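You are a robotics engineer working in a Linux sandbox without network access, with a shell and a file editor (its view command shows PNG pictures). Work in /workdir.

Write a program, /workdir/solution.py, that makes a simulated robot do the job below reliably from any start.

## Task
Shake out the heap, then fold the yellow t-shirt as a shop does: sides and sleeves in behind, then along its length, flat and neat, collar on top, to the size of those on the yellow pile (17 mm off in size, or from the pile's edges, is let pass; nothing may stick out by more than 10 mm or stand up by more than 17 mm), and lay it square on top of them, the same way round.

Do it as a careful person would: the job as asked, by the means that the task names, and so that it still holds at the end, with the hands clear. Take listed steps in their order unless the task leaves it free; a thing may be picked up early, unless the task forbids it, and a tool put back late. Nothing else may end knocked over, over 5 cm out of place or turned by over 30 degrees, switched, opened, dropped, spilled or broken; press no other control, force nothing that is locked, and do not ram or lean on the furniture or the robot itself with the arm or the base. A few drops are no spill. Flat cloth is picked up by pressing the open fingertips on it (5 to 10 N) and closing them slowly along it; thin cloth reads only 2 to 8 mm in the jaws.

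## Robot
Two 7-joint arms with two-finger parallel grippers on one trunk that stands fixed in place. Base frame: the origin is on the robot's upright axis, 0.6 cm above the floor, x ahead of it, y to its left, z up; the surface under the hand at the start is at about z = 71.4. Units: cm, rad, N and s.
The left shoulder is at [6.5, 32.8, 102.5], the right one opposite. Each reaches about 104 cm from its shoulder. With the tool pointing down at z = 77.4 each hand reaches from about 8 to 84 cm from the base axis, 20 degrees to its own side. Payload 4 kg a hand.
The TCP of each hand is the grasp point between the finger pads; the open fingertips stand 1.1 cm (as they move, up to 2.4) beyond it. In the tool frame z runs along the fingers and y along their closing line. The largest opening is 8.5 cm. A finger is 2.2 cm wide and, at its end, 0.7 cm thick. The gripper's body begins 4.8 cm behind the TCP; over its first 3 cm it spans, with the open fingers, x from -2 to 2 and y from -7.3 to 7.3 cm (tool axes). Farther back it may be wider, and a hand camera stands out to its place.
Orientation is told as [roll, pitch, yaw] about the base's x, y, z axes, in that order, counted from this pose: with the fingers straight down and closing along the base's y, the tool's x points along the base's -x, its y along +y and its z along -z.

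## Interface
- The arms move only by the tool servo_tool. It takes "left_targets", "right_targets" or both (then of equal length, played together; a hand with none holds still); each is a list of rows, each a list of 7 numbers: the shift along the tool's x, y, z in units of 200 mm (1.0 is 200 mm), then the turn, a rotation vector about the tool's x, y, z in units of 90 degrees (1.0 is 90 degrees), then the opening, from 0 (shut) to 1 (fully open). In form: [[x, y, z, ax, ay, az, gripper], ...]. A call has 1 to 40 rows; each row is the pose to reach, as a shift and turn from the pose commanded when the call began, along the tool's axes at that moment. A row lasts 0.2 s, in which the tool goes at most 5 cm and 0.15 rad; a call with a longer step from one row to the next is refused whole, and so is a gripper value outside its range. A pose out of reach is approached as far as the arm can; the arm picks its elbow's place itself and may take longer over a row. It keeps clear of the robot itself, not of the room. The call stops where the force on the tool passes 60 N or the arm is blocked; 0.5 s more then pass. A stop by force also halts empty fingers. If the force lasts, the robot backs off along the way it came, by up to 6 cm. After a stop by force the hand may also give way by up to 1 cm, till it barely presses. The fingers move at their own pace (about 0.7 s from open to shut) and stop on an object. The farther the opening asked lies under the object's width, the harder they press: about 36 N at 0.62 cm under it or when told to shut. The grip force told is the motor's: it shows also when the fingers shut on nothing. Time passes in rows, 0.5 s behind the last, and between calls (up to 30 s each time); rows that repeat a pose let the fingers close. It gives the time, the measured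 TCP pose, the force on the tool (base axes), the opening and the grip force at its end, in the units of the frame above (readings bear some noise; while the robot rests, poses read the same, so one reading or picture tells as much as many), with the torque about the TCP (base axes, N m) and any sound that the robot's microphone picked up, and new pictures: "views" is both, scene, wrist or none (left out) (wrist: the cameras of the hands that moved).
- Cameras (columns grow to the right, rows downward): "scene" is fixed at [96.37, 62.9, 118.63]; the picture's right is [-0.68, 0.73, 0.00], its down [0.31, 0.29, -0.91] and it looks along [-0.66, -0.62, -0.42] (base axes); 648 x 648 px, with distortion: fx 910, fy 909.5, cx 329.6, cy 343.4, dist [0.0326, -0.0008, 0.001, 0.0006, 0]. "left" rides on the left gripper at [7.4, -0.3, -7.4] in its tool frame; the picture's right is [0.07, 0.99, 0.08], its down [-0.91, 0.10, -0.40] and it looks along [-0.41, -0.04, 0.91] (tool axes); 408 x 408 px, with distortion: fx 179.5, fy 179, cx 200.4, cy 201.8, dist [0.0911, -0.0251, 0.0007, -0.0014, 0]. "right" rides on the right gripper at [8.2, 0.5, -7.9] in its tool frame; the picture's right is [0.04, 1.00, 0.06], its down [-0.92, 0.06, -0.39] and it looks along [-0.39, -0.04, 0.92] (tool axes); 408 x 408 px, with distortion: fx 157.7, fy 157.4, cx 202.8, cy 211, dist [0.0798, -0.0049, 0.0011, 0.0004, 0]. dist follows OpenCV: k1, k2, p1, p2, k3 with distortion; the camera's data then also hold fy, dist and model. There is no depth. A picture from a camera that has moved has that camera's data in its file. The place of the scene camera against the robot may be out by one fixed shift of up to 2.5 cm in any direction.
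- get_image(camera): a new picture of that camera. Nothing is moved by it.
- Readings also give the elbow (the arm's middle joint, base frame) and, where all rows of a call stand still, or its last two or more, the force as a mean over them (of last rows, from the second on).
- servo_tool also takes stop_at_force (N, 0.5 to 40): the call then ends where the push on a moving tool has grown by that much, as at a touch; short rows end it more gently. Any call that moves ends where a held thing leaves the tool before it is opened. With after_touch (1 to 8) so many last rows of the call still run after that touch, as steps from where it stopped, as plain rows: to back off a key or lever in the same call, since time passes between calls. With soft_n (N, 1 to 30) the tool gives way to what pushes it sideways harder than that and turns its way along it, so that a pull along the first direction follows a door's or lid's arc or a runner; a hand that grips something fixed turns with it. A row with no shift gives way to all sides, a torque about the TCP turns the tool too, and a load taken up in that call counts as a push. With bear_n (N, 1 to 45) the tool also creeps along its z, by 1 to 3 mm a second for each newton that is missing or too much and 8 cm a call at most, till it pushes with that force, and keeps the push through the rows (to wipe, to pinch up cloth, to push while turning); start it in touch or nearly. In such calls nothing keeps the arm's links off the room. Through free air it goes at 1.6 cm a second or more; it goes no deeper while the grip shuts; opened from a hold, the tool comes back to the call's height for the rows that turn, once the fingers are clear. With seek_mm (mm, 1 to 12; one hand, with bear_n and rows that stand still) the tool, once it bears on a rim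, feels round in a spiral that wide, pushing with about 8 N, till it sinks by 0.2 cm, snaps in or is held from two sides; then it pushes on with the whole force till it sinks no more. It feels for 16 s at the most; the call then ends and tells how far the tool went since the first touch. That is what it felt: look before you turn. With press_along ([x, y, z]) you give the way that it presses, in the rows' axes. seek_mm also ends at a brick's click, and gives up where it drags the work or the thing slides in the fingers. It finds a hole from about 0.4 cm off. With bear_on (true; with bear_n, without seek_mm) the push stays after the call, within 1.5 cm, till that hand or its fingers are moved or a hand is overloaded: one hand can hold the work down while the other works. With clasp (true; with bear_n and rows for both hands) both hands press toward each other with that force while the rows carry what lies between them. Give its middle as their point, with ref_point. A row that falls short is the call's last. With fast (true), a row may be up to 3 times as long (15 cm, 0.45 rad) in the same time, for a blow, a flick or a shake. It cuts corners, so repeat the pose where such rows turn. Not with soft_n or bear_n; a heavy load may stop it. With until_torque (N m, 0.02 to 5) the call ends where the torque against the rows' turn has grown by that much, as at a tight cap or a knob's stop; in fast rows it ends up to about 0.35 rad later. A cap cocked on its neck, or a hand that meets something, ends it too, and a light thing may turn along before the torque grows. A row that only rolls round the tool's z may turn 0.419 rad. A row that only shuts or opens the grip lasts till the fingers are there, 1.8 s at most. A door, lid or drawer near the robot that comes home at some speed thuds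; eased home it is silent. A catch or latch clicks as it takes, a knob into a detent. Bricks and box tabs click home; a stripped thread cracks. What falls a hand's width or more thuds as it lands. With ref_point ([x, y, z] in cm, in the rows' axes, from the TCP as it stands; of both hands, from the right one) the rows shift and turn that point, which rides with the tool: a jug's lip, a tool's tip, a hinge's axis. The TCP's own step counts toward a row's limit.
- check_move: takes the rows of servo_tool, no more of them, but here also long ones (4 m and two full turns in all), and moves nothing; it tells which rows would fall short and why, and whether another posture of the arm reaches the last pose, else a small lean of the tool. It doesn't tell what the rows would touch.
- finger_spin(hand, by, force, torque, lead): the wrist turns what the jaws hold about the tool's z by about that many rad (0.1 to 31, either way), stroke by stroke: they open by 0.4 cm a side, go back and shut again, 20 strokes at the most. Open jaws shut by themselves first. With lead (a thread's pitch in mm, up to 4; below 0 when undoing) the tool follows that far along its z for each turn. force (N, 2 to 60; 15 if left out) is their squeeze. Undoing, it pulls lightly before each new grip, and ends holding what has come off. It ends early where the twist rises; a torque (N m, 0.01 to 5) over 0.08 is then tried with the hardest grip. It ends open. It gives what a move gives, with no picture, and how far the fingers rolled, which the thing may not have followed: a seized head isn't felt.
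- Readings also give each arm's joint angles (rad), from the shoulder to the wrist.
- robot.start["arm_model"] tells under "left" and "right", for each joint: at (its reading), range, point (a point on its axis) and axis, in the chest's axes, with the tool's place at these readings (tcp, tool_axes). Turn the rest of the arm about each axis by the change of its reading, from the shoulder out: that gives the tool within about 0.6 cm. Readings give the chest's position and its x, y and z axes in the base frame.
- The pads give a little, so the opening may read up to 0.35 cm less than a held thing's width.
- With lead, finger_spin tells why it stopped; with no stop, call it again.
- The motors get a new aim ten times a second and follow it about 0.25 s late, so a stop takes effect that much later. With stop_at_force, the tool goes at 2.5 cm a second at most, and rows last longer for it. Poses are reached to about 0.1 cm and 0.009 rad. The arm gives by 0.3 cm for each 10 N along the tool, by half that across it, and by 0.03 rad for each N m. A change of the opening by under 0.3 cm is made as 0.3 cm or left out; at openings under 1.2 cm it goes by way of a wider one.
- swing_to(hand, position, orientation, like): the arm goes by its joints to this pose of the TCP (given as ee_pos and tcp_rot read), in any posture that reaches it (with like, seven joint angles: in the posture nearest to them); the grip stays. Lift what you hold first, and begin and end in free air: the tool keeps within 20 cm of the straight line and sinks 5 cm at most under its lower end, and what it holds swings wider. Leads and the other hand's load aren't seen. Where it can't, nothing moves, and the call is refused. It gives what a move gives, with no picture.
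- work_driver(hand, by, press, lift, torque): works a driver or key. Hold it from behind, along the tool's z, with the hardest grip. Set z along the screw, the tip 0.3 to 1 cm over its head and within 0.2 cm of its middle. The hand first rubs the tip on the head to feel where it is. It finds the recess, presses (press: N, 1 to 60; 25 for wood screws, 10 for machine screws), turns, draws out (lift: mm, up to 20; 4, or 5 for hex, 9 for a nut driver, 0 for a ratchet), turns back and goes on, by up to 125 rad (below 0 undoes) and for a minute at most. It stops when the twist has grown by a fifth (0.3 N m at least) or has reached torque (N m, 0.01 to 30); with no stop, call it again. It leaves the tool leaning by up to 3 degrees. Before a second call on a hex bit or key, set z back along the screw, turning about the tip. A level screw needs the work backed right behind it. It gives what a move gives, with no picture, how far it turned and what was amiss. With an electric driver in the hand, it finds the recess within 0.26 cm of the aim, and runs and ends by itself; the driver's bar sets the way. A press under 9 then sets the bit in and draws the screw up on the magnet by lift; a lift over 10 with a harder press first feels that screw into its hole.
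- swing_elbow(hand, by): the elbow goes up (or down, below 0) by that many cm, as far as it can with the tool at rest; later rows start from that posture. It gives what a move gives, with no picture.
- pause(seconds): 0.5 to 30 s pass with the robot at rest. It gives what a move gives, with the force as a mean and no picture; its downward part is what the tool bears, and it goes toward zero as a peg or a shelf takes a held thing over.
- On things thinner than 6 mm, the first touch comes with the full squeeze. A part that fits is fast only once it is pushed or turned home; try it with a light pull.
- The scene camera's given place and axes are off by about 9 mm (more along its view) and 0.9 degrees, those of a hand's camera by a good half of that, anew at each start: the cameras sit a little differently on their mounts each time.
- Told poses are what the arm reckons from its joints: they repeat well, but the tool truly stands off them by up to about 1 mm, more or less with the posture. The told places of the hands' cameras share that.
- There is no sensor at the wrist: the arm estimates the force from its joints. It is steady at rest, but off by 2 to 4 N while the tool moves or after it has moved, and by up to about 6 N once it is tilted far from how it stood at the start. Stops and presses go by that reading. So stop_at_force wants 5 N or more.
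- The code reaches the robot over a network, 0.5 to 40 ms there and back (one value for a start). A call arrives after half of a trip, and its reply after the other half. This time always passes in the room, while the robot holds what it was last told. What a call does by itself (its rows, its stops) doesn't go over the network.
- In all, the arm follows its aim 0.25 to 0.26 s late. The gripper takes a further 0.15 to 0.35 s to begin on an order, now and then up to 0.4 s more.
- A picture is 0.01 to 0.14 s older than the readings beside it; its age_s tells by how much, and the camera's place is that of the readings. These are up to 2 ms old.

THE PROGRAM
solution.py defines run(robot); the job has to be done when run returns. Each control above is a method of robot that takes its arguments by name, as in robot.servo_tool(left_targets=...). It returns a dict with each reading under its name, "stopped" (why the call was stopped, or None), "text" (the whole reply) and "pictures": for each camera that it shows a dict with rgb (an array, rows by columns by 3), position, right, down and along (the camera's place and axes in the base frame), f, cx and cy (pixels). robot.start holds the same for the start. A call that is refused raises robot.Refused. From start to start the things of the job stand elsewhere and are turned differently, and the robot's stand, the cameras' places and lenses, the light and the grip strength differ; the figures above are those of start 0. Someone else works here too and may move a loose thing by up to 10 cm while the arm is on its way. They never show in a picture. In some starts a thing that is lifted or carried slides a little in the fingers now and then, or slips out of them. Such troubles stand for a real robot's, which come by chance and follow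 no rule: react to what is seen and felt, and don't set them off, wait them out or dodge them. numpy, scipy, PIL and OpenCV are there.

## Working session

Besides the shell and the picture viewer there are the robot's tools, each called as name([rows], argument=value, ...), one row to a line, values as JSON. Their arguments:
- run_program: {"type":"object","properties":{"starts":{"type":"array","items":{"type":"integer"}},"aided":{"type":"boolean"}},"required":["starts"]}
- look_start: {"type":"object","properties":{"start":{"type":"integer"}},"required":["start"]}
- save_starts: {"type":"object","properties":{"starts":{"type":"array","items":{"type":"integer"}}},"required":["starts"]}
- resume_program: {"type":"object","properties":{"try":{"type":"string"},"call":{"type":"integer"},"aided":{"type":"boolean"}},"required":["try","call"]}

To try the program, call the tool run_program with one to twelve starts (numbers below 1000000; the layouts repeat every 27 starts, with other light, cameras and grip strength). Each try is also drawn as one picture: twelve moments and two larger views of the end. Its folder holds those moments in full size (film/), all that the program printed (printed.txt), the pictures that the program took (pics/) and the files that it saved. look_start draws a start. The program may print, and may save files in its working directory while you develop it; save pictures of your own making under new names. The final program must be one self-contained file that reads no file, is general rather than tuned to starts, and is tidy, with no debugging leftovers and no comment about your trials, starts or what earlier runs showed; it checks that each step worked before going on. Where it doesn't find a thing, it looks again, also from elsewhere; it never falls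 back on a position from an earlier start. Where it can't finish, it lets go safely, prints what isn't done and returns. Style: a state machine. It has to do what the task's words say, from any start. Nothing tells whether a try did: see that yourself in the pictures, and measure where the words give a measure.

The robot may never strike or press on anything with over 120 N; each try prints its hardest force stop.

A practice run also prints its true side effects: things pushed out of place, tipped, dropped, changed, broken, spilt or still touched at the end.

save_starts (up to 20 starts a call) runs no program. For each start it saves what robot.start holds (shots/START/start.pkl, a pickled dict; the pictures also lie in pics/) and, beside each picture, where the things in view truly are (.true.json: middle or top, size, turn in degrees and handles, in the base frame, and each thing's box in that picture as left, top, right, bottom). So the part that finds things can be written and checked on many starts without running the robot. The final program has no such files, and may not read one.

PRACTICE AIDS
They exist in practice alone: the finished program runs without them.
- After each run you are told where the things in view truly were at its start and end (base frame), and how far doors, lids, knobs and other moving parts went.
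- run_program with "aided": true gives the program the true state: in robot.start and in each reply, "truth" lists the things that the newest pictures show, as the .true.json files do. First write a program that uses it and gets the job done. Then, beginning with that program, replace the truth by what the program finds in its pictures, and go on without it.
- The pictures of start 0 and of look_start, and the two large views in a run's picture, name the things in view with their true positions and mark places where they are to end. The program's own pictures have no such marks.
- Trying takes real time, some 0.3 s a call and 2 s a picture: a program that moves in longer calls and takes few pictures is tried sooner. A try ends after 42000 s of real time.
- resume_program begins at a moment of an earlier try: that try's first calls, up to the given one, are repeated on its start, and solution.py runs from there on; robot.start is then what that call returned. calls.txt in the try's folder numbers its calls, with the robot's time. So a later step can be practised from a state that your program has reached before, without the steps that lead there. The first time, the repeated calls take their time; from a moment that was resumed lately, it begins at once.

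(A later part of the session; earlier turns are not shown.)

```bash
cd /workdir; for s in 11 15 16 18 19 22; do echo "=== $s"; grep -v '^   #\|^      truth\|^PLAN\|^WIDTH\|^END' runs/019_start$s/log.txt | cut -c1-190 | awk '/^STATE sort_out/{next} {print}' ; done
```

```text
=== 11
  {'looks': 11, 'troubles': 12, 'in2': 3.2, 'short': 2.8, 'land2': 1.9, 'bite4': 3.9, 'more4': 0.5, 'land4': 1.8, 'tol': 0, 'stop': 0}
STATE survey 0
centre [62.66 12.69] [23.7   1.58] z 72.34487013163508 pile [ 66.97 -21.16] -3.7066048898860604 75.71610771943442 place [41.5  -0.42] 0.0
SEEN area 308 hem 0.00 ink 0.0/0.0
STATE shake_out 55
STATE spread 84
SEEN area 839 hem 0.67 ink 0.0/0.0
STATE lift_by_tips 101
STATE spread 106
SEEN area 612 hem 0.50 ink 0.0/0.0
STATE lift_by_tips 122
STATE spread 127
SEEN area 1350 hem 0.74 ink 0.0/0.0
STATE lift_by_tips 144
STATE spread 149
SEEN area 1031 hem 0.67 ink 0.0/0.0
STATE lift_by_tips 166
STATE spread 171
SEEN area 1142 hem 1.00 ink 0.0/0.0
   flat 0.69 up True rolled 9.5 off [51.5  -5.43] 177.01505000592073
STATE lift_by_hem 187
SEEN area 1476 hem 1.00 ink 0.0/0.0
   flat 0.97 up False rolled -0.1 off [0.14 1.52] 0.7314160389406063
STATE fold_first_side 204
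SIDE 0.8952380952380953 [(2, -15.1, 8.7), (10, -15.7, 9.7), (20, -16.0, 9.8), (30, -22.8, 10.0), (38, -19.3, 10.1)]
STATE fold_second_side 220
fold_second_side: a hand didn't get to its place
STATE recover 226
SEEN area 317 hem 0.00 ink 0.0/0.0
STATE shake_out 235
STATE spread 264
SEEN area 1136 hem 1.00 ink 0.0/0.0
   flat 0.57 up True rolled 8.6 off [47.6  -0.05] -177.29200489548197
STATE lift_by_hem 280
SEEN area 1525 hem 1.00 ink 58.1/7.3
   flat 1.00 up True rolled -0.2 off [ 0.7  -0.01] -0.8750881275676855
STATE lift_by_hem 297
SIDEWAYS -1.5 True
SEEN area 1003 hem 1.00 ink 0.0/0.0
   flat 0.77 up False rolled 11.4 off [22.4  25.94] -86.56611415604958
STATE lift_by_hem 313
lift_by_hem: a hand didn't get to its place
STATE recover 319
sort_out: the shirt wouldn't come to lie neatly
STATE finish 324
DONE False
=== 15
  {'looks': 11, 'troubles': 12, 'in2': 3.2, 'short': 2.8, 'land2': 1.9, 'bite4': 3.9, 'more4': 0.5, 'land4': 1.8, 'tol': 0, 'stop': 0}
STATE survey 0
centre [56.15 37.79] [22.61 -5.33] z 72.39850063468444 pile [70.79  5.9 ] -4.257498924643281 76.2402030541691 place [41.5  -9.33] 0.0
SEEN area 346 hem 0.00 ink 0.0/0.0
STATE shake_out 55
STATE spread 84
SEEN area 589 hem 0.00 ink 0.0/0.0
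STATE shake_out 102
STATE spread 131
SEEN area 1063 hem 0.99 ink 0.0/0.0
   flat 0.65 up True rolled 11.1 off [47.79 -9.82] 169.4346226885647
STATE lift_by_hem 147
SEEN area 1502 hem 1.00 ink 0.0/0.0
   flat 1.00 up False rolled -0.0 off [-0.21  0.73] 0.8779608447445563
STATE fold_first_side 164
SIDE 0.9904761904761905 [(2, -15.6, 9.2), (10, -15.9, 9.6), (20, -15.8, 9.6), (30, -22.9, 9.4), (38, -18.3, 8.8)]
STATE fold_second_side 180
STRIP 43.33830732800054 18.126536901504974 0.3100089515413931 [(2, -8.6, 8.9), (10, -8.8, 9.3), (20, -8.9, 9.4), (30, -9.1, 9.4), (38, -9.4, 8.7)]
STATE fold_length 196
STATE draw_from_edge 208
PACKET 22.937854755746706 18.619614224967172 0.4938841133502869 [(-8, -9.5, 9.8), (-4, -9.5, 9.5), (0, -9.5, 9.3), (4, -9.2, 9.2), (8, -9.1, 9.1)]
STATE stack 222
PACKET 22.817396362630994 18.250089042512432 0.2689721054554326 [(-8, -9.0, 9.1), (-4, -9.2, 9.2), (0, -9.4, 9.2), (4, -9.2, 9.3), (8, -9.2, 9.2)]
STATE check 243
RESULT [-1.26  0.69] -5.8507684450899555 23.77042377741482 17.79016978732502 2.0784302349932844 0.8520479544773032 66.64000000000001 [-3.53  1.21] [(-8, -8.0, 11.2), (-4, -8.2, 9.9), (0, -8.
STATE take_back 253
take_back: the shirt didn't lie neatly on the pile
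STATE recover 258
SEEN area 278 hem 0.00 ink 64.8/0.8
STATE shake_out 267
STATE spread 296
SEEN area 722 hem 0.57 ink 0.0/0.0
STATE lift_by_tips 311
STATE spread 316
SEEN area 1013 hem 0.70 ink 0.0/0.0
STATE lift_by_tips 332
STATE spread 337
SEEN area 960 hem 0.65 ink 0.0/0.0
STATE lift_by_tips 353
STATE spread 358
SEEN area 1090 hem 0.98 ink 0.0/0.0
   flat 0.63 up True rolled 10.3 off [51.77  2.7 ] -175.09258573521026
STATE lift_by_hem 373
SEEN area 1491 hem 1.00 ink 0.0/0.0
   flat 1.00 up False rolled 0.0 off [-0.77  0.68] -1.6765558573064168
STATE fold_first_side 390
SIDE 1.0 [(2, -15.8, 9.0), (10, -15.7, 9.3), (20, -16.0, 9.3), (30, -22.9, 9.1), (38, -19.2, 8.9)]
STATE fold_second_side 406
STRIP 44.12296408964426 18.836649300498784 0.36788987953401886 [(2, -9.1, 8.9), (10, -9.6, 9.4), (20, -9.5, 9.4), (30, -9.7, 9.4), (38, -9.8, 9.3)]
STATE fold_length 422
STATE draw_from_edge 435
PACKET 22.465965758736026 19.122826472915854 0.5002137348695523 [(-8, -10.0, 9.9), (-4, -9.8, 9.7), (0, -9.7, 9.7), (4, -9.5, 9.5), (8, -9.4, 9.1)]
STATE stack 449
PACKET 22.311507205686816 18.943544478359165 0.23264679094595309 [(-8, -9.5, 9.6), (-4, -9.7, 9.6), (0, -9.6, 9.6), (4, -9.6, 9.6), (8, -9.5, 9.3)]
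STATE check 470
RESULT [-0.26 -0.15] 1.6855955141640606 21.18078221575289 19.5291639324999 0.9698289742095323 0.4525854519639889 66.24000000000001 [-3.37  0.62] [(-8, -9.8, 9.6), (-4, -9.8, 9.4), (0, -10.2,
STATE finish 480
DONE True
=== 16
  {'looks': 11, 'troubles': 12, 'in2': 3.2, 'short': 2.8, 'land2': 1.9, 'bite4': 3.9, 'more4': 0.5, 'land4': 1.8, 'tol': 0, 'stop': 0}
STATE survey 0
centre [64.74  4.44] [ 23.32 -12.95] z 72.60666441472468 pile [ 58.02 -27.95] -10.842648973366378 76.16310705202763 place [42.5  -3.95] 5.729577951308237
SEEN area 292 hem 0.00 ink 0.0/0.0
STATE shake_out 55
STATE spread 84
SEEN area 1042 hem 0.00 ink 43.9/4.4
STATE lift_by_tips 101
STATE spread 106
SEEN area 1132 hem 1.00 ink 0.0/0.0
   flat 0.66 up True rolled 8.7 off [48.3  -4.59] 175.36433360159864
STATE lift_by_hem 123
SEEN area 1503 hem 1.00 ink 51.5/4.6
   flat 0.98 up True rolled -0.3 off [1.06 0.65] 1.5081929677510457
STATE lift_by_hem 140
SIDEWAYS -1.5 True
MISSED ['right']
SEEN area 881 hem 0.86 ink 0.0/0.0
STATE lift_by_tips 162
STATE spread 167
SEEN area 911 hem 0.60 ink 0.0/0.0
STATE lift_by_tips 185
STATE spread 190
SEEN area 1132 hem 1.00 ink 0.0/0.0
   flat 0.70 up True rolled 9.5 off [49.59 -1.11] -178.00567625799195
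STATE lift_by_hem 205
SEEN area 1494 hem 1.00 ink 0.0/0.0
   flat 0.98 up False rolled -0.2 off [ 1.93 -0.27] -2.2107554481901
STATE fold_first_side 222
SIDE 0.9904761904761905 [(2, -15.8, 8.7), (10, -15.6, 9.6), (20, -15.7, 10.1), (30, -23.1, 10.5), (38, -19.4, 10.6)]
STATE fold_second_side 240
STRIP 44.246918199526334 18.429314247587435 0.2388762150494106 [(2, -8.6, 8.9), (10, -8.6, 9.6), (20, -8.7, 9.9), (30, -8.7, 9.9), (38, -8.8, 9.8)]
STATE fold_length 256
STATE draw_from_edge 268
PACKET 21.891657337015925 18.248497016974447 0.24601731841515218 [(-8, -9.1, 9.1), (-4, -9.1, 9.1), (0, -9.2, 9.1), (4, -9.2, 9.3), (8, -9.2, 9.4)]
STATE stack 282
PACKET 21.624311836135035 18.115542642776056 0.32475920481269327 [(-8, -8.8, 8.9), (-4, -9.0, 9.0), (0, -9.2, 9.2), (4, -9.3, 9.3), (8, -9.2, 9.3)]
STATE check 303
RESULT [-3.14 -1.22] 6.845690704504501 28.400212756705805 18.57581133111094 6.202723894176197 0.9517131284692812 0.0 False [(-8, -11.9, 8.6), (-4, -11.5, 8.6), (0, -11.0, 8.7), (4, -9.8, 8.7
STATE take_back 313
take_back: the shirt didn't lie neatly on the pile
STATE recover 318
SEEN area 233 hem 0.00 ink 0.0/0.0
STATE shake_out 327
STATE spread 356
SEEN area 892 hem 0.63 ink 0.0/0.0
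STATE lift_by_tips 373
STATE spread 378
SEEN area 1130 hem 1.00 ink 0.0/0.0
   flat 0.71 up True rolled 9.4 off [49.34 -5.38] 165.59113494274916
STATE lift_by_hem 395
sort_out: the shirt wouldn't come to lie neatly
STATE finish 408
DONE False
=== 18
  {'looks': 11, 'troubles': 12, 'in2': 3.2, 'short': 2.8, 'land2': 1.9, 'bite4': 3.9, 'more4': 0.5, 'land4': 1.8, 'tol': 0, 'stop': 0}
STATE survey 0
centre [58.49 32.51] [22.88 -6.99] z 72.59528407400971 pile [63.54 -1.11] 24.487246400862098 76.4622993445163 place [41.   -7.99] 0.0
SEEN area 295 hem 0.00 ink 0.0/0.0
STATE shake_out 55
STATE spread 84
SEEN area 1043 hem 1.00 ink 14.5/0.0
   flat 0.55 up False rolled 11.6 off [46.61  0.07] 179.24812576433385
STATE lift_by_hem 100
SIDEWAYS -1.5 True
SEEN area 1058 hem 0.92 ink 0.0/0.0
   flat 0.57 up False rolled 10.8 off [21.99 26.06] -87.1725885205663
STATE lift_by_hem 116
lift_by_hem: a hand didn't get to its place
STATE recover 125
SEEN area 260 hem 0.00 ink 0.0/0.0
STATE shake_out 134
shake_out: a hand didn't get to its place
STATE recover 153
SEEN area 254 hem 0.00 ink 0.0/0.0
STATE shake_out 163
MISSED ['left']
shake_out: a hand didn't get to its place
STATE recover 175
SEEN area 247 hem 0.00 ink 0.0/0.0
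STATE shake_out 184
STATE spread 213
SEEN area 794 hem 0.71 ink 0.0/0.0
STATE lift_by_tips 228
STATE spread 233
SEEN area 841 hem 0.75 ink 0.0/0.0
STATE lift_by_tips 248
MISSED ['right']
MISSED ['right']
MISSED ['right']
lift_by_tips: a pinch took no cloth
STATE recover 267
SEEN area 300 hem 0.00 ink 15.3/5.6
STATE shake_out 276
STATE spread 305
SEEN area 949 hem 0.70 ink 52.8/6.6
STATE lift_by_tips 321
STATE spread 326
SEEN area 857 hem 0.75 ink 16.9/3.0
STATE lift_by_tips 343
MISSED ['right']
MISSED ['right']
MISSED ['right']
lift_by_tips: a pinch took no cloth
STATE recover 362
sort_out: the shirt wouldn't come to lie neatly
STATE finish 367
DONE False
=== 19
  {'looks': 11, 'troubles': 12, 'in2': 3.2, 'short': 2.8, 'land2': 1.9, 'bite4': 3.9, 'more4': 0.5, 'land4': 1.8, 'tol': 0, 'stop': 0}
STATE survey 0
centre [66.24 14.53] [22.87 -6.72] z 72.1659640735564 pile [ 62.65 -18.7 ] -8.648536407706422 75.77908751940346 place [41.5  -7.72] 0.0
SEEN area 327 hem 0.00 ink 0.0/0.0
STATE shake_out 55
STATE spread 84
SEEN area 866 hem 0.65 ink 0.0/0.0
STATE lift_by_tips 101
STATE spread 106
SEEN area 987 hem 0.00 ink 21.8/1.6
STATE lift_by_tips 122
STATE spread 127
SEEN area 991 hem 0.92 ink 11.2/0.0
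   flat 0.43 up False rolled 11.9 off [48.92 -0.15] -178.29367504287248
STATE lift_by_hem 143
SIDEWAYS -1.5 True
SEEN area 1011 hem 0.76 ink 0.0/0.0
STATE lift_by_tips 159
STATE spread 164
spread: the cloth slipped out of a hand
STATE recover 173
SEEN area 328 hem 0.00 ink 0.0/0.0
STATE shake_out 182
STATE spread 211
SEEN area 736 hem 0.78 ink 0.0/0.0
STATE lift_by_tips 228
STATE spread 233
SEEN area 659 hem 0.72 ink 0.0/0.0
STATE lift_by_tips 249
STATE shake_out 249
STATE spread 278
SEEN area 709 hem 0.72 ink 0.0/0.0
STATE lift_by_tips 294
STATE spread 299
SEEN area 485 hem 0.63 ink 0.0/0.0
STATE shake_out 314
STATE spread 343
SEEN area 972 hem 0.00 ink 0.0/0.0
STATE lift_by_tips 360
STATE spread 365
sort_out: the shirt wouldn't come to lie neatly
STATE finish 377
DONE False
=== 22
  {'looks': 11, 'troubles': 12, 'in2': 3.2, 'short': 2.8, 'land2': 1.9, 'bite4': 3.9, 'more4': 0.5, 'land4': 1.8, 'tol': 0, 'stop': 0}
STATE survey 0
centre [62.11 15.21] [23.26 -3.13] z 71.42528407400987 pile [ 57.82 -18.75] 6.369551195818378 75.1055572537071 place [42.    1.87] 5.729577951308237
SEEN area 351 hem 0.00 ink 24.9/4.8
STATE shake_out 55
STATE spread 84
SEEN area 928 hem 0.54 ink 0.0/0.0
STATE lift_by_tips 101
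STATE spread 106
SEEN area 858 hem 0.73 ink 0.0/0.0
STATE lift_by_tips 121
STATE spread 126
SEEN area 621 hem 0.71 ink 0.0/0.0
STATE lift_by_tips 141
STATE spread 146
SEEN area 551 hem 0.44 ink 0.0/0.0
STATE shake_out 163
STATE spread 192
SEEN area 791 hem 0.00 ink 0.0/0.0
STATE lift_by_tips 207
STATE spread 212
SEEN area 1058 hem 1.00 ink 0.0/0.0
   flat 0.54 up True rolled 11.0 off [48.9  -0.97] 173.98408873663004
STATE lift_by_hem 228
SEEN area 1486 hem 1.00 ink 0.0/0.0
   flat 1.00 up False rolled -0.0 off [-0.89  0.71] -0.6468849715081421
STATE fold_first_side 245
SIDE 1.0 [(2, -16.0, 9.3), (10, -15.8, 9.4), (20, -15.8, 9.5), (30, -23.9, 9.5), (38, -18.8, 9.3)]
STATE fold_second_side 261
MISSED ['left']
STRIP 43.53238221774655 17.763298820658363 0.40055436849978676 [(2, -8.5, 9.3), (10, -8.5, 9.2), (20, -9.1, 9.0), (30, -9.8, 8.4), (38, -10.3, 7.9)]
STATE fold_length 283
STATE draw_from_edge 295
PACKET 22.24774375451318 19.034801664601694 0.5729940165813527 [(-8, -9.3, 9.8), (-4, -9.6, 9.8), (0, -10.1, 9.5), (4, -9.9, 9.5), (8, -8.4, 9.1)]
STATE stack 309
PACKET 22.277988431759958 19.01302368717476 0.4735910579607907 [(-8, -9.1, 9.5), (-4, -9.5, 9.5), (0, -10.0, 9.7), (4, -10.0, 9.6), (8, -8.6, 9.4)]
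STATE check 330
RESULT [-0.32  0.04] 3.2244133564139092 22.487468817045933 18.856887979576832 0.7529785869247014 0.40523018602055316 57.12000000000001 [-4.27  1.12] [(-8, -9.7, 8.9), (-4, -9.5, 9.5), (0, -9
STATE finish 340
DONE True
```

```bash
cd /workdir && for s in 23 24 25 31 35 36; do echo "=== $s"; grep -v '^   #\|^      truth\|^PLAN\|^WIDTH\|^END\|^  {' runs/019_start$s/log.txt | cut -c1-190 | awk '/^STATE sort_out/{next} {print}' ; done; cat tools/story.py tools/both.py tools/big.py
```

```text
=== 23
STATE survey 0
centre [68.33  4.34] [ 23.69 -11.02] z 71.9281592284098 pile [ 55.02 -28.39] -9.595123168340084 75.22329508545795 place [41.5  -5.02] 0.0
SEEN area 292 hem 0.00 ink 0.0/0.0
STATE shake_out 55
STATE spread 84
SEEN area 834 hem 0.48 ink 0.0/0.0
STATE lift_by_tips 99
MISSED ['left']
MISSED ['left']
STATE spread 116
SEEN area 718 hem 0.00 ink 0.0/0.0
STATE lift_by_tips 130
STATE spread 135
SEEN area 640 hem 0.68 ink 0.0/0.0
STATE lift_by_tips 150
STATE shake_out 150
MISSED ['left']
MISSED ['right']
STATE spread 191
SEEN area 739 hem 0.48 ink 3.2/0.8
STATE lift_by_tips 207
STATE spread 212
SEEN area 1079 hem 0.66 ink 0.0/0.0
STATE lift_by_tips 226
MISSED ['left']
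STATE spread 237
SEEN area 900 hem 0.73 ink 0.0/0.0
STATE lift_by_tips 252
STATE spread 257
SEEN area 992 hem 0.60 ink 27.5/2.6
STATE lift_by_tips 273
STATE spread 278
SEEN area 1105 hem 1.00 ink 0.0/0.0
   flat 0.66 up True rolled 9.5 off [48.42 -1.77] 173.16902972318695
STATE lift_by_hem 293
SEEN area 1461 hem 1.00 ink 53.6/7.0
   flat 1.00 up True rolled -0.1 off [ 0.22 -0.89] 0.1355583943289449
STATE lift_by_hem 310
SIDEWAYS -1.5 True
MISSED ['right']
SEEN area 1065 hem 0.00 ink 0.0/0.0
STATE lift_by_tips 332
STATE spread 337
sort_out: the shirt wouldn't come to lie neatly
STATE finish 348
DONE False
=== 24
STATE survey 0
centre [66.87 13.21] [23.29 -3.84] z 72.83722412228016 pile [ 61.87 -22.04] 21.431095983128326 76.4079051884195 place [42.   -6.34] 0.0
SEEN area 294 hem 0.00 ink 0.0/0.0
STATE shake_out 55
STATE spread 84
spread: the cloth slipped out of a hand
STATE recover 95
SEEN area 390 hem 0.00 ink 0.0/0.0
STATE shake_out 104
STATE spread 133
SEEN area 836 hem 0.78 ink 0.0/0.0
STATE lift_by_tips 148
STATE spread 153
SEEN area 763 hem 0.62 ink 0.0/0.0
STATE lift_by_tips 170
STATE spread 175
SEEN area 713 hem 0.77 ink 0.0/0.0
STATE lift_by_tips 190
STATE spread 195
SEEN area 553 hem 0.67 ink 0.0/0.0
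STATE shake_out 211
STATE spread 240
SEEN area 821 hem 0.58 ink 0.0/0.0
STATE lift_by_tips 256
STATE spread 261
SEEN area 528 hem 0.48 ink 0.0/0.0
STATE shake_out 277
STATE spread 306
SEEN area 1109 hem 1.00 ink 49.8/10.5
   flat 0.63 up True rolled 10.9 off [49.37  3.14] -174.81937940203576
STATE lift_by_hem 321
SEEN area 1467 hem 1.00 ink 0.0/0.0
   flat 0.95 up False rolled -0.1 off [-0.01  0.07] -0.17264321580687667
STATE fold_first_side 338
SIDE 1.0 [(2, -15.9, 8.8), (10, -15.8, 9.3), (20, -15.7, 9.4), (30, -19.3, 9.6), (38, -18.9, 9.7)]
STATE fold_second_side 354
STRIP 44.13987793053958 18.079583879711464 0.25899422902561753 [(2, -9.5, 8.8), (10, -9.3, 9.1), (20, -9.2, 9.0), (30, -9.0, 9.2), (38, -8.8, 9.2)]
STATE fold_length 370
STATE draw_from_edge 382
PACKET 21.974579909733812 18.531181779702003 0.49501504112649997 [(-8, -9.4, 9.8), (-4, -9.4, 9.4), (0, -9.6, 9.3), (4, -9.3, 9.3), (8, -8.7, 9.0)]
STATE stack 396
PACKET 22.437179424007688 18.363044756005962 0.40754659220946543 [(-8, -8.9, 9.3), (-4, -9.3, 9.3), (0, -9.6, 9.3), (4, -9.4, 9.4), (8, -8.8, 9.1)]
STATE check 417
RESULT [-0.28 -0.5 ] 7.901030923339845 22.46615389740129 18.79966544040414 1.954291108176978 0.49061326263152694 65.72000000000001 [-4.35 -0.2 ] [(-8, -11.2, 8.5), (-4, -10.8, 8.6), (0, -10.
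STATE take_back 427
take_back: the shirt didn't lie neatly on the pile
STATE recover 432
SEEN area 274 hem 0.00 ink 38.0/9.0
STATE shake_out 441
STATE spread 470
sort_out: the shirt wouldn't come to lie neatly
STATE finish 484
DONE False
=== 25
STATE survey 0
centre [67.82  2.83] [ 23.74 -10.82] z 71.5235776058786 pile [ 63.14 -31.19] -18.65380874967159 75.27385523744324 place [41.5  -8.32] 0.0
SEEN area 294 hem 0.00 ink 0.0/0.0
STATE shake_out 55
STATE spread 84
SEEN area 1026 hem 0.00 ink 47.3/5.0
STATE lift_by_tips 101
STATE spread 106
SEEN area 1068 hem 1.00 ink 5.1/0.0
   flat 0.57 up False rolled 9.6 off [48.96  1.03] -178.53888669403972
STATE lift_by_hem 123
SIDEWAYS -1.5 True
SEEN area 909 hem 0.98 ink 0.0/0.0
   flat 0.55 up False rolled 14.2 off [20.12 28.3 ] -78.90039390564353
STATE lift_by_hem 139
SEEN area 1369 hem 1.00 ink 0.0/0.0
   flat 0.99 up False rolled -0.3 off [0.36 0.12] -0.9273434521194315
STATE fold_first_side 156
SIDE 0.9523809523809523 [(2, -16.4, 7.4), (10, -15.8, 8.4), (20, -15.6, 8.8), (30, -17.4, 8.9), (38, -19.2, 8.7)]
STATE fold_second_side 172
STRIP 44.17025850906322 19.157749129741497 0.2959338136542051 [(2, -10.0, 7.3), (10, -11.1, 8.2), (20, -10.8, 8.8), (30, -10.5, 8.8), (38, -10.4, 8.3)]
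STATE fold_length 188
MISSED ['left']
STATE draw_from_edge 206
PACKET 22.838876309331198 19.4138080303023 0.4995224044820592 [(-8, -9.9, 10.2), (-4, -10.1, 10.1), (0, -9.9, 9.8), (4, -9.4, 9.6), (8, -9.1, 9.1)]
STATE stack 220
PACKET 22.878579650229952 18.924707389946068 0.5121598790785207 [(-8, -9.4, 9.7), (-4, -10.0, 9.7), (0, -9.7, 9.6), (4, -9.4, 9.5), (8, -9.2, 9.1)]
STATE check 241
RESULT [-0.06  0.24] 0.2988133357294908 22.40018912745329 19.02765768383445 1.2807656786040642 0.8185156168705312 49.68000000000001 [-2.16  0.06] [(-8, -9.8, 10.5), (-4, -9.8, 10.1), (0, -9.
STATE finish 251
DONE True
=== 31
STATE survey 0
centre [60.92 29.96] [22.88  4.31] z 72.65293479516812 pile [61.52 -5.45] 35.097625392866746 76.16703343566566 place [41.5   1.81] 0.0
SEEN area 279 hem 0.00 ink 13.8/6.0
STATE shake_out 55
STATE spread 84
spread: the cloth slipped out of a hand
STATE recover 85
SEEN area 280 hem 0.00 ink 0.0/0.0
STATE shake_out 94
shake_out: the cloth slipped out of a hand
STATE recover 100
SEEN area 280 hem 0.00 ink 0.0/0.0
STATE shake_out 105
STATE spread 135
SEEN area 817 hem 0.80 ink 0.0/0.0
STATE lift_by_tips 151
STATE spread 156
SEEN area 909 hem 0.69 ink 20.4/1.6
STATE lift_by_tips 171
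STATE spread 176
SEEN area 1109 hem 1.00 ink 0.0/0.0
   flat 0.64 up True rolled 10.1 off [52.65 -2.68] 175.00876357358294
STATE lift_by_hem 190
SEEN area 1461 hem 0.98 ink 63.2/9.6
   flat 1.00 up True rolled 0.3 off [-2.43 -0.57] 1.7243276407273256
STATE lift_by_hem 207
SIDEWAYS -1.5 True
SEEN area 965 hem 0.99 ink 0.0/0.0
   flat 0.64 up False rolled 12.1 off [21.26 30.84] -89.46026050310944
STATE lift_by_hem 223
SEEN area 1472 hem 1.00 ink 0.0/0.0
   flat 1.00 up False rolled -0.1 off [ 0.52 -0.24] 1.5256716948864557
STATE fold_first_side 242
SIDE 1.0 [(2, -15.8, 9.2), (10, -15.7, 9.3), (20, -15.9, 8.9), (30, -20.2, 8.6), (38, -19.1, 8.2)]
STATE fold_second_side 258
STRIP 44.165939058612935 17.7175304160746 0.5961884258698706 [(2, -6.1, 11.1), (10, -7.0, 10.5), (20, -9.2, 9.1), (30, -10.9, 8.0), (38, -12.2, 6.8)]
STATE fold_length 274
STATE draw_from_edge 287
PACKET 22.786744548702853 18.091016559139753 0.31746925285960437 [(-8, -9.4, 8.8), (-4, -8.8, 9.0), (0, -9.0, 9.2), (4, -9.3, 9.2), (8, -9.1, 9.1)]
STATE stack 301
PACKET 23.270367974109114 18.00466499520943 0.36455052142296296 [(-8, -8.9, 8.5), (-4, -8.8, 8.9), (0, -9.1, 9.2), (4, -9.4, 9.3), (8, -9.3, 9.2)]
STATE check 322
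RESULT [-1.07 -0.11] 1.8421616761166355 23.99756737075714 17.330716383560855 2.0338434182359677 0.4475070259574174 74.36000000000001 [-4.32  0.22] [(-8, -8.5, 8.3), (-4, -9.1, 8.8), (0, -9.1
STATE take_back 332
take_back: the shirt didn't lie neatly on the pile
STATE recover 337
SEEN area 290 hem 0.00 ink 44.8/1.4
STATE shake_out 346
STATE spread 375
SEEN area 1080 hem 1.00 ink 10.5/0.0
   flat 0.65 up False rolled 11.5 off [51.54 -4.17] 172.78464962673343
STATE lift_by_hem 391
SIDEWAYS -1.5 True
sort_out: the shirt wouldn't come to lie neatly
STATE finish 403
DONE False
=== 35
STATE survey 0
centre [64.59 29.82] [24.02  1.54] z 71.18575057105124 pile [66.58 -4.39] -17.968620766621093 74.86036241075908 place [41.    0.04] 0.0
SEEN area 365 hem 0.00 ink 0.0/0.0
STATE shake_out 55
STATE spread 84
SEEN area 1065 hem 1.00 ink 0.0/0.0
   flat 0.54 up True rolled 10.5 off [47.58 -1.03] 178.2767338757449
STATE lift_by_hem 99
SEEN area 1465 hem 1.00 ink 0.0/0.0
   flat 0.97 up False rolled -0.1 off [-0.01  0.21] -1.038761233448564
STATE fold_first_side 116
SIDE 1.0 [(2, -15.8, 7.9), (10, -15.9, 8.9), (20, -15.9, 9.3), (30, -18.8, 9.5), (38, -19.6, 9.5)]
STATE fold_second_side 132
STRIP 43.0564223521634 16.495717234721518 1.869550885429959 [(2, -8.8, 8.9), (10, -7.1, 9.5), (20, -7.0, 9.7), (30, -7.2, 9.4), (38, -7.4, 9.1)]
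fold_second_side: the second side doesn't lie neatly
STATE recover 148
SEEN area 725 hem 0.00 ink 0.0/0.0
STATE lift_by_tips 153
STATE spread 158
SEEN area 714 hem 0.00 ink 0.0/0.0
STATE lift_by_tips 175
STATE spread 180
SEEN area 1050 hem 0.64 ink 0.0/0.0
STATE lift_by_tips 197
STATE spread 202
SEEN area 949 hem 0.00 ink 0.0/0.0
STATE lift_by_tips 218
STATE spread 223
SEEN area 1084 hem 1.00 ink 0.0/0.0
   flat 0.55 up True rolled 9.4 off [48.48 -0.05] -179.95299216900133
STATE lift_by_hem 238
SEEN area 1406 hem 1.00 ink 0.0/0.0
   flat 0.96 up False rolled 0.0 off [0.28 0.17] 0.9809557068743089
STATE fold_first_side 255
SIDE 1.0 [(2, -16.0, 9.0), (10, -15.9, 9.2), (20, -15.8, 9.2), (30, -17.4, 9.5), (38, -18.8, 9.8)]
STATE fold_second_side 271
STRIP 43.438881343033145 19.4400708552424 0.3486482993458697 [(2, -10.2, 8.8), (10, -10.7, 9.1), (20, -10.6, 9.0), (30, -10.6, 9.1), (38, -9.6, 9.2)]
STATE fold_length 287
STATE draw_from_edge 299
PACKET 21.721708684036145 19.62657646720497 0.7709681021056447 [(-8, -10.4, 10.6), (-4, -10.2, 10.2), (0, -10.0, 9.7), (4, -9.6, 9.7), (8, -9.3, 9.4)]
STATE stack 313
PACKET 23.01143815949779 19.015582501481482 0.4939127279680662 [(-8, -9.6, 10.0), (-4, -9.7, 9.7), (0, -9.6, 9.5), (4, -9.6, 9.6), (8, -9.2, 9.3)]
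STATE check 334
RESULT [-0.56  0.71] -2.8961627607440756 22.50772647273171 19.539106597561485 2.0033775248032555 0.5677827138442879 55.08000000000001 [-4.01  2.03] [(-8, -9.1, 11.2), (-4, -9.1, 10.9), (0, -
STATE take_back 344
take_back: the shirt didn't lie neatly on the pile
STATE recover 349
SEEN area 204 hem 0.00 ink 2.1/0.0
STATE shake_out 358
STATE spread 387
SEEN area 1076 hem 0.64 ink 47.5/7.4
STATE lift_by_tips 403
STATE spread 408
sort_out: the shirt wouldn't come to lie neatly
STATE finish 419
DONE False
=== 36
STATE survey 0
centre [62.89  6.99] [23.87 -6.56] z 71.56850063468443 pile [ 57.93 -26.32] -13.689627175363817 75.23233745100774 place [41.5  -2.56] 0.0
SEEN area 343 hem 0.00 ink 0.0/0.0
STATE shake_out 55
STATE spread 84
SEEN area 814 hem 0.00 ink 0.0/0.0
STATE lift_by_tips 101
STATE spread 106
SEEN area 1096 hem 1.00 ink 0.0/0.0
   flat 0.62 up True rolled 10.0 off [48.98  2.05] 178.95640472940724
STATE lift_by_hem 121
SEEN area 1448 hem 1.00 ink 0.0/0.0
   flat 0.99 up False rolled -0.2 off [0.47 0.49] -2.1768429303416563
STATE fold_first_side 138
SIDE 0.9523809523809523 [(2, -15.7, 9.6), (10, -15.8, 9.6), (20, -15.7, 9.4), (30, -19.6, 9.4), (38, -18.9, 9.3)]
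STATE fold_second_side 154
STRIP 43.23174201907628 17.36560409491426 1.506928971474622 [(2, -8.3, 8.6), (10, -8.5, 8.8), (20, -8.6, 9.0), (30, -8.2, 9.0), (38, -9.8, 8.9)]
STATE fold_length 170
STATE draw_from_edge 182
PACKET 21.89202161855386 18.049058390708133 0.877954105251467 [(-8, -9.3, 8.7), (-4, -9.0, 9.0), (0, -8.9, 9.1), (4, -9.4, 9.3), (8, -9.8, 9.2)]
STATE stack 196
PACKET 22.384880672054692 17.8268935341535 0.9512564467798104 [(-8, -8.9, 8.3), (-4, -8.8, 8.7), (0, -8.8, 9.1), (4, -9.5, 9.3), (8, -9.6, 9.3)]
STATE check 217
RESULT [-0.55  0.58] -0.6359062559694549 22.409391240428064 18.410029208358925 1.0887837520060106 0.46537873170386135 66.52000000000001 [-4.33  1.79] [(-8, -8.5, 10.3), (-4, -8.8, 10.0), (0,
STATE finish 227
DONE True
import sys,glob,re
for f in sorted(glob.glob(f'/workdir/runs/{sys.argv[1]}*/log.txt'),key=lambda f:int(f.split('start')[1].split('/')[0])):
    out=[]
    for l in open(f):
        l=l.rstrip()
        if l.startswith(('   #','      truth','  {','centre','PLAN','SIDEWAYS')): continue
        l=re.sub(r'-?\d+\.\d{3,}',lambda m:'%.1f'%float(m.group()),l); l=re.sub(r'\s+',' ',l).replace('STATE ','>').replace('SEEN area','').replace('sort_out','')
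        out.append(l.strip())
    print(f.split('/')[-2][4:],' '.join(out[1:])); print()
exec(open('/workdir/tools/tops.py').read())
def tiles(run,lo,hi,scene=True,size=(56,64),cell=.2,kmin=.6):
    S=survey(run); ims={}
    for v in views(run,S,lo):
        if v.n>hi: break
        onpile=np.linalg.norm(v.position[:2]-S['P'].origin)<14 or v.position[2]-S['z']<40 and np.linalg.norm((v.position+v.tool_axes[:,2]*(S['pile_z']-v.position[2])/v.tool_axes[2,2])[:2]-S['P'].origin)<6
        G,im=top(v,S,size=np.array(size)/(1.7 if onpile else 1),cell=cell/(1.7 if onpile else 1),centre=S['P'].origin if onpile else S['centre']+0*S['E'].ahead,dz=4.5 if onpile else .5); marks(G,im,v); ims[v.n]=label(im,f'{run[9:]}#{v.n} {v.truth and v.truth["lies_open"]} {v.truth and round(v.truth["top_z"]-S["z"],1)}')
    for d in load(run) if scene else []:
        if 'scene' in d['pictures'] and lo<=d['n']<=hi:
            v=View(d['pictures']['scene'],Eye(),None); st=d['state']; P=[np.array(st[h+'_ee_pos']) for h in HANDS if st[h+'_ee_pos'][2]<S['z']+16 or st[h+'_opening']<1.5]
            t=next((t for t in d['truth'] or [] if t['name']=='yellow t-shirt'),None)
            P=np.array(P+(t['corners'] if t else [np.r_[S['centre'],S['z']]])); uv=np.clip(v.pixels(P),0,648); c=(uv.min(0)+uv.max(0))/2; W,H=int(size[1]/cell),int(size[0]/cell)
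            k=min(max((np.ptp(uv[:,0])+70)/W,(np.ptp(uv[:,1])+70)/H,kmin),648/W); c=np.clip(c,[k*W/2,k*H/2],[648-k*W/2,648-k*H/2])
            im=cv2.warpAffine(v.rgb,np.array([[k,0,c[0]-k*W/2],[0,k,c[1]-k*H/2]]),(W,H),flags=cv2.WARP_INVERSE_MAP|cv2.INTER_LINEAR)
            ims[d['n']]=label(np.clip(im*min(1.7,125/im.mean()),0,255).astype('u1'),d['n'])
    return [ims[k] for k in sorted(ims)]
if __name__=='__main__':
    T=[]
    for a in sys.argv[2:]:
        st,r=a.split(':'); T+=tiles(f'{sys.argv[1]}_start{st}',*map(int,r.rstrip('w').split('-')),not r.endswith('w'))
    sheet(T,min(len(T),5))
exec(open('/workdir/tools/both.py').read().split("if __name__")[0])
# big.py RUN n n n ... ; RUN like 014_start2 ; may be repeated
T=[]; size=(36,40)
for a in sys.argv[1:]:
    if 'start' in a: run=a; S=survey(run); continue
    n=int(a); d=pickle.load(open(f'/workdir/runs/{run}/c{n:03d}.pkl','rb'))
    if 'scene' in d['pictures']: T+=tiles(run,n,n,True,size,.1,.4)
    else:
        v=next(views(run,S,n)); c=v.truth['centre']; k=1.35 if v.truth['lies_open']>.42 else .85
        G,im=top(v,S,np.array(size)*k+.01,.1*k,c,c[2]-S['z']+.5); marks(G,im,v); T.append(label(im,f'{run}#{n} top {v.truth["top_z"]-S["z"]:.1f} mean {c[2]-S["z"]:.1f}'))
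sheet(T,min(4,len(T)))
```

```bash
cd /workdir && python3 tools/big.py 019_start15 246 473 019_start16 306 019_start22 333 019_start24 420 019_start25 244 019_start31 325 019_start35 337 019_start36 220; sed -n '/STATE stack/,/STATE check/p' runs/019_start24/log.txt | grep -v truth | cut -c1-260
```

```text
STATE stack 396
   #397 servo_tool l10 r10 {'fast': True} t=691.1 real=6257 | l [47.33, 40.37, 106.62] F[0.4, -2.2, -1.7] o=3.48 | r [54.06, -23.51, 102.11] F[-2.2, -1.4, 0.0] o=8.47
   #398 pause  {'seconds': 0.5} t=692.1 real=6258 | l [47.39, 40.25, 106.56] F[1.2, -1.8, -1.4] o=3.48 | r [53.95, -23.55, 102.13] F[-2.5, -0.5, -0.2] o=8.47
   #399 get_image  {'camera': 'right'} t= real=6258
   #400 servo_tool l4 r4 {'fast': True} t=694.3 real=6260 | l [51.24, 12.72, 106.37] F[1.0, -1.2, -1.4] o=8.52 | r [47.1, -41.68, 106.72] F[-2.9, 2.1, -0.5] o=8.47
   #401 pause  {'seconds': 0.5} t=695.3 real=6261 | l [51.24, 12.72, 106.38] F[1.0, -1.3, -1.4] o=8.52 | r [47.11, -41.67, 106.72] F[-3.0, 2.1, -0.7] o=8.47
   #402 get_image  {'camera': 'left'} t= real=6261
   #403 get_image  {'camera': 'scene'} t= real=6262
PACKET 22.437179424007688 18.363044756005962 0.40754659220946543 [(-8, -8.9, 9.3), (-4, -9.3, 9.3), (0, -9.6, 9.3), (4, -9.4, 9.4), (8, -8.8, 9.1)]
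PLAN 0.63 20 ('left', array([50.1 , 19.7 , 73.25, -1.96,  0.04, -0.29]), array([-1.67, -0.02, -0.26]), array([-0.89,  0.04, -0.29])) ('right', array([49.8 ,  4.9 , 73.25, -1.12,  0.03,  0.29]), array([-1.67,  0.05,  0.5 ]), array([-1.73, -0.11,  0.27]))
   #404 servo_tool l8 r8 {'fast': True} t=699.6 real=6266 | l [49.96, 20.43, 90.43] F[0.7, -0.2, -1.2] o=5.33 | r [49.62, 4.27, 90.74] F[-0.4, 0.8, 0.1] o=5.33
   #405 servo_tool l6 r6  t=701.3 real=6274 | l [49.87, 20.61, 75.6] F[0.6, -1.2, -0.2] o=5.35 | r [49.61, 4.1, 75.89] F[-1.4, -0.8, 2.2] o=5.33
   #406 servo_tool l5 r5 {'bear_n': 8} t=702.8 real=6291 | l [49.93, 20.53, 75.49] F[-0.9, 0.9, 7.2] o=5.44 | r [49.64, 4.28, 75.5] F[-1.4, -1.0, 6.6] o=5.35
   #407 servo_tool l5 r5  t=709.5 real=6407 | l [51.98, 19.56, 75.81] F[-2.4, 0.2, 14.6] o=0.29 | r [51.52, 5.34, 75.95] F[-2.6, 0.4, 10.1] o=0.53
   #408 get_image  {'camera': 'scene'} t= real=6408
   #409 servo_tool l11 r11  t=713.1 real=6451 | l [69.43, 17.69, 100.04] F[1.2, -1.1, -1.7] o=0.2 | r [68.93, 3.18, 100.17] F[0.2, 2.0, -0.1] o=0.48
   #410 get_image  {'camera': 'scene'} t= real=6452
   #411 servo_tool l20 r20  t=718.4 real=6507 | l [55.91, -17.44, 90.81] F[0.3, -1.4, -2.1] o=0.2 | r [61.2, -30.66, 90.74] F[-1.3, -0.5, -1.1] o=0.48
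   #412 get_image  {'camera': 'scene'} t= real=6509
   #413 servo_tool l8 r8  t=721.3 real=6550 | l [65.85, -13.33, 80.8] F[0.8, -0.7, -1.1] o=0.2 | r [70.05, -26.65, 80.66] F[-2.0, -0.7, 1.8] o=0.48
   #414 get_image  {'camera': 'scene'} t= real=6551
   #415 servo_tool l1 r1  t=723.2 real=6572 | l [65.9, -13.34, 80.69] F[1.5, -0.6, -0.7] o=2.52 | r [70.11, -26.58, 80.61] F[-2.0, -0.5, 0.8] o=2.48
   #416 servo_tool l5 r5  t=724.9 real=6584 | l [68.35, -11.66, 84.65] F[1.2, -2.3, -1.7] o=2.52 | r [73.02, -26.03, 84.58] F[-2.3, -0.5, 0.8] o=2.48
   #417 get_image  {'camera': 'scene'} t= real=6585
STATE check 417
```

View /workdir/view/a.png

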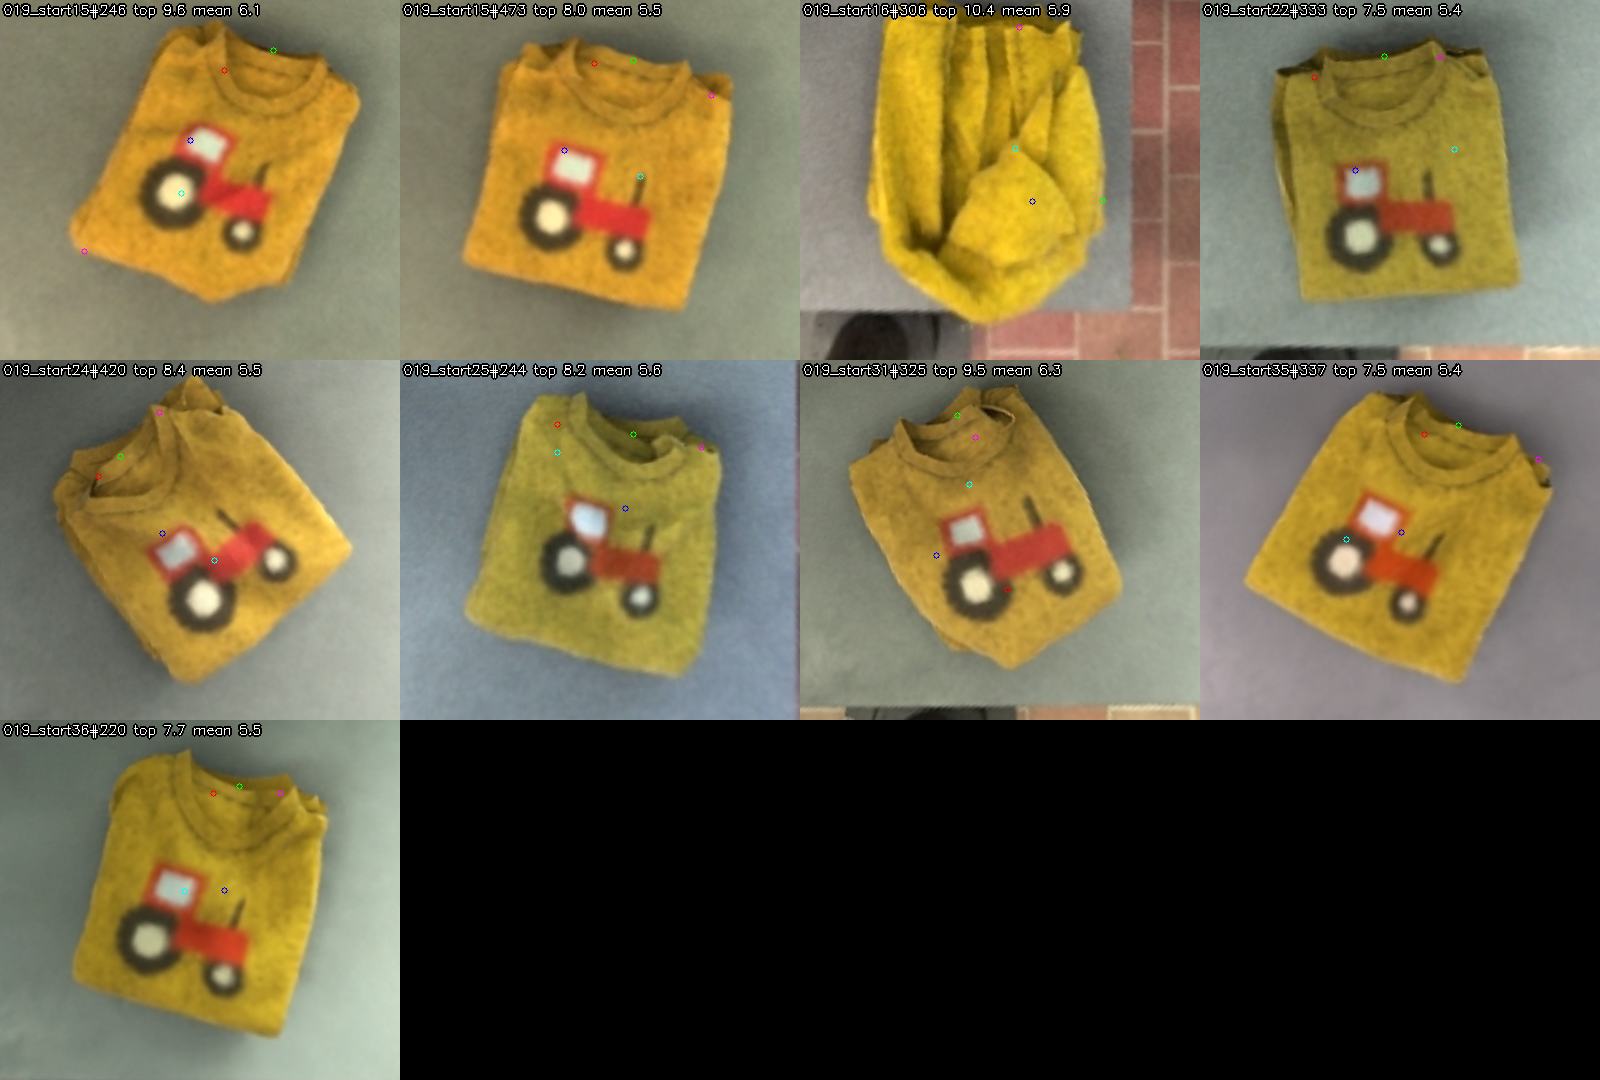

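```bash
cd /workdir && for s in 15 16 22 24 25 31 35 36; do echo == $s; sed -n '/STATE stack/,/STATE check/p' runs/019_start$s/log.txt | grep -A9 bear_n | grep -v 'truth\|scene' | sed 's/servo_tool//; s/real=[0-9]*//' | cut -c1-200; done; python3 tools/big.py 019_start15 228 234 236 238 019_start16 288 294 296 298  019_start24 402 408 410 412
```

```text
== 15
   #232  l5 r5 {'bear_n': 8} t=407.6  | l [41.06, 36.9, 75.03] F[-0.6, 0.6, 8.7] o=5.41 | r [43.52, 22.32, 74.86] F[-1.3, -3.1, 9.2] o=5.47
   #233  l5 r5  t=414.3  | l [43.12, 36.67, 75.42] F[-5.0, 0.1, 16.8] o=0.75 | r [45.44, 23.56, 75.19] F[-1.9, -0.1, 10.4] o=0.37
   #235  l12 r12  t=417.3  | l [60.39, 39.97, 99.73] F[-0.6, -0.3, -0.3] o=0.54 | r [62.27, 25.72, 99.84] F[1.0, -0.2, -1.2] o=0.27
   #237  l15 r15  t=420.8  | l [68.21, 13.0, 90.83] F[-1.0, -0.3, 1.2] o=0.51 | r [67.38, -0.73, 90.67] F[-0.4, -0.1, 0.1] o=0.27
--
   #459  l5 r5 {'bear_n': 8} t=832.1  | l [40.72, 39.73, 75.02] F[-0.9, 1.0, 6.4] o=5.41 | r [42.16, 25.04, 74.87] F[-0.6, -4.1, 7.8] o=5.41
   #460  l5 r5  t=834.5  | l [42.86, 39.29, 75.41] F[-3.9, 1.1, 13.9] o=0.51 | r [44.19, 26.06, 75.24] F[-1.3, 1.3, 9.9] o=0.51
   #462  l12 r12  t=837.4  | l [60.4, 40.64, 99.85] F[-0.1, 0.2, -2.0] o=0.48 | r [61.44, 26.36, 99.77] F[0.5, -1.6, -1.5] o=0.44
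   #464  l15 r15  t=841.8  | l [66.75, 11.57, 90.99] F[-1.3, 0.2, 0.3] o=0.48 | r [66.82, -2.35, 90.52] F[-0.6, -0.1, -2.9] o=0.41
== 16
   #292  l5 r5 {'bear_n': 8} t=514.6  | l [48.4, 19.95, 75.07] F[-1.6, 1.1, 8.3] o=5.36 | r [48.23, 5.12, 75.21] F[-1.0, -3.4, 7.4] o=5.4
   #293  l5 r5  t=521.4  | l [50.56, 19.04, 75.6] F[-2.6, 0.0, 15.4] o=0.4 | r [50.28, 5.78, 75.48] F[-1.8, -0.8, 10.2] o=0.56
   #295  l11 r11  t=524.2  | l [68.31, 18.16, 99.99] F[-0.7, -2.0, -1.4] o=0.36 | r [68.01, 4.42, 100.01] F[0.3, -1.1, 0.2] o=0.32
   #297  l19 r19  t=529.4  | l [56.25, -20.57, 90.68] F[0.5, -0.5, 0.0] o=0.36 | r [53.81, -34.2, 90.35] F[0.4, -0.2, -0.3] o=0.32
== 22
   #319  l5 r5 {'bear_n': 8} t=534.1  | l [45.04, 25.5, 74.12] F[-1.3, 1.6, 7.3] o=5.36 | r [45.66, 10.67, 73.89] F[-3.1, -1.9, 6.7] o=5.36
   #320  l5 r5  t=540.8  | l [47.13, 24.82, 74.41] F[-2.6, 0.8, 15.3] o=0.42 | r [47.75, 11.48, 74.39] F[-3.6, -1.9, 13.8] o=0.61
   #322  l11 r11  t=543.6  | l [64.74, 24.89, 98.78] F[1.2, -0.4, 1.3] o=0.42 | r [65.41, 10.97, 98.75] F[-1.9, 0.4, -1.7] o=0.49
   #324  l19 r19  t=548.8  | l [54.05, -12.18, 89.58] F[1.5, -0.5, -0.9] o=0.42 | r [55.66, -25.93, 89.66] F[-3.0, -0.2, 0.3] o=0.49
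== 24
   #406  l5 r5 {'bear_n': 8} t=702.8  | l [49.93, 20.53, 75.49] F[-0.9, 0.9, 7.2] o=5.44 | r [49.64, 4.28, 75.5] F[-1.4, -1.0, 6.6] o=5.35
   #407  l5 r5  t=709.5  | l [51.98, 19.56, 75.81] F[-2.4, 0.2, 14.6] o=0.29 | r [51.52, 5.34, 75.95] F[-2.6, 0.4, 10.1] o=0.53
   #409  l11 r11  t=713.1  | l [69.43, 17.69, 100.04] F[1.2, -1.1, -1.7] o=0.2 | r [68.93, 3.18, 100.17] F[0.2, 2.0, -0.1] o=0.48
   #411  l20 r20  t=718.4  | l [55.91, -17.44, 90.81] F[0.3, -1.4, -2.1] o=0.2 | r [61.2, -30.66, 90.74] F[-1.3, -0.5, -1.1] o=0.48
== 25
   #230  l5 r5 {'bear_n': 8} t=390.4  | l [52.97, 15.09, 74.04] F[-3.7, 0.0, 8.2] o=5.36 | r [50.17, 0.42, 74.19] F[-1.8, -1.0, 7.6] o=5.36
   #231  l5 r5  t=397.1  | l [54.98, 14.19, 74.46] F[-4.1, 2.2, 15.3] o=0.52 | r [52.3, 0.95, 74.56] F[-1.9, 0.2, 11.4] o=0.65
   #233  l11 r11  t=399.9  | l [72.33, 11.97, 98.97] F[-0.8, 1.6, -0.6] o=0.43 | r [69.81, -1.71, 98.86] F[1.2, 0.0, 0.3] o=0.59
   #235  l18 r18  t=404.1  | l [62.15, -23.24, 89.72] F[-0.2, 1.7, 0.1] o=0.43 | r [58.05, -36.78, 89.6] F[-1.2, 1.3, 1.0] o=0.59
== 31
   #311  l5 r5 {'bear_n': 8} t=556.7  | l [44.73, 35.3, 75.08] F[1.0, -3.2, 9.2] o=5.42 | r [44.17, 19.62, 75.3] F[-3.8, -3.6, 8.1] o=5.39
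   #312  l5 r5  t=563.5  | l [46.8, 34.02, 75.32] F[2.6, -3.4, 11.3] o=0.35 | r [46.31, 20.44, 75.58] F[-0.2, 1.5, 6.8] o=0.38
   #314  l12 r12  t=566.6  | l [64.28, 33.81, 100.08] F[2.6, -3.2, -1.1] o=0.32 | r [63.37, 19.51, 100.08] F[-2.3, 0.4, -2.4] o=0.32
   #316  l20 r20  t=571.3  | l [55.28, -1.36, 90.69] F[2.6, -6.2, -0.2] o=0.32 | r [62.85, -12.8, 90.42] F[-1.7, 0.4, -0.2] o=0.32
== 35
   #323  l5 r5 {'bear_n': 8} t=537.8  | l [45.23, 33.93, 73.86] F[-1.5, 0.5, 8.3] o=5.35 | r [46.5, 19.14, 73.68] F[-3.1, 1.8, 7.6] o=5.33
   #324  l5 r5  t=544.8  | l [47.35, 33.51, 74.25] F[-3.3, 0.9, 16.3] o=0.4 | r [48.59, 20.11, 74.09] F[-0.4, 2.3, 8.6] o=0.43
   #326  l12 r12  t=547.7  | l [64.8, 35.19, 98.6] F[-0.8, -0.1, -0.5] o=0.36 | r [65.95, 20.82, 98.62] F[0.0, 1.5, -2.0] o=0.36
   #328  l16 r16  t=551.5  | l [65.58, 3.15, 89.51] F[-0.1, 0.0, 0.1] o=0.36 | r [60.77, -9.79, 89.12] F[-1.1, 1.9, -0.1] o=0.36
== 36
   #206  l5 r5 {'bear_n': 8} t=352.7  | l [46.36, 20.19, 74.1] F[-0.9, 0.6, 7.1] o=5.41 | r [43.81, 5.34, 74.18] F[-2.8, -1.0, 8.5] o=5.37
   #207  l5 r5  t=355.2  | l [48.39, 19.16, 74.48] F[-0.9, 0.5, 14.0] o=0.41 | r [45.95, 5.97, 74.55] F[-4.1, 0.8, 9.5] o=0.37
   #209  l11 r11  t=358.0  | l [66.07, 17.02, 98.79] F[1.2, -1.2, 0.3] o=0.37 | r [63.41, 3.25, 98.85] F[-1.9, 2.6, -1.5] o=0.31
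   #211  l18 r18  t=362.4  | l [56.96, -18.87, 89.66] F[1.8, -1.4, 0.1] o=0.37 | r [53.2, -32.31, 89.33] F[-1.6, 3.1, -1.3] o=0.31
```

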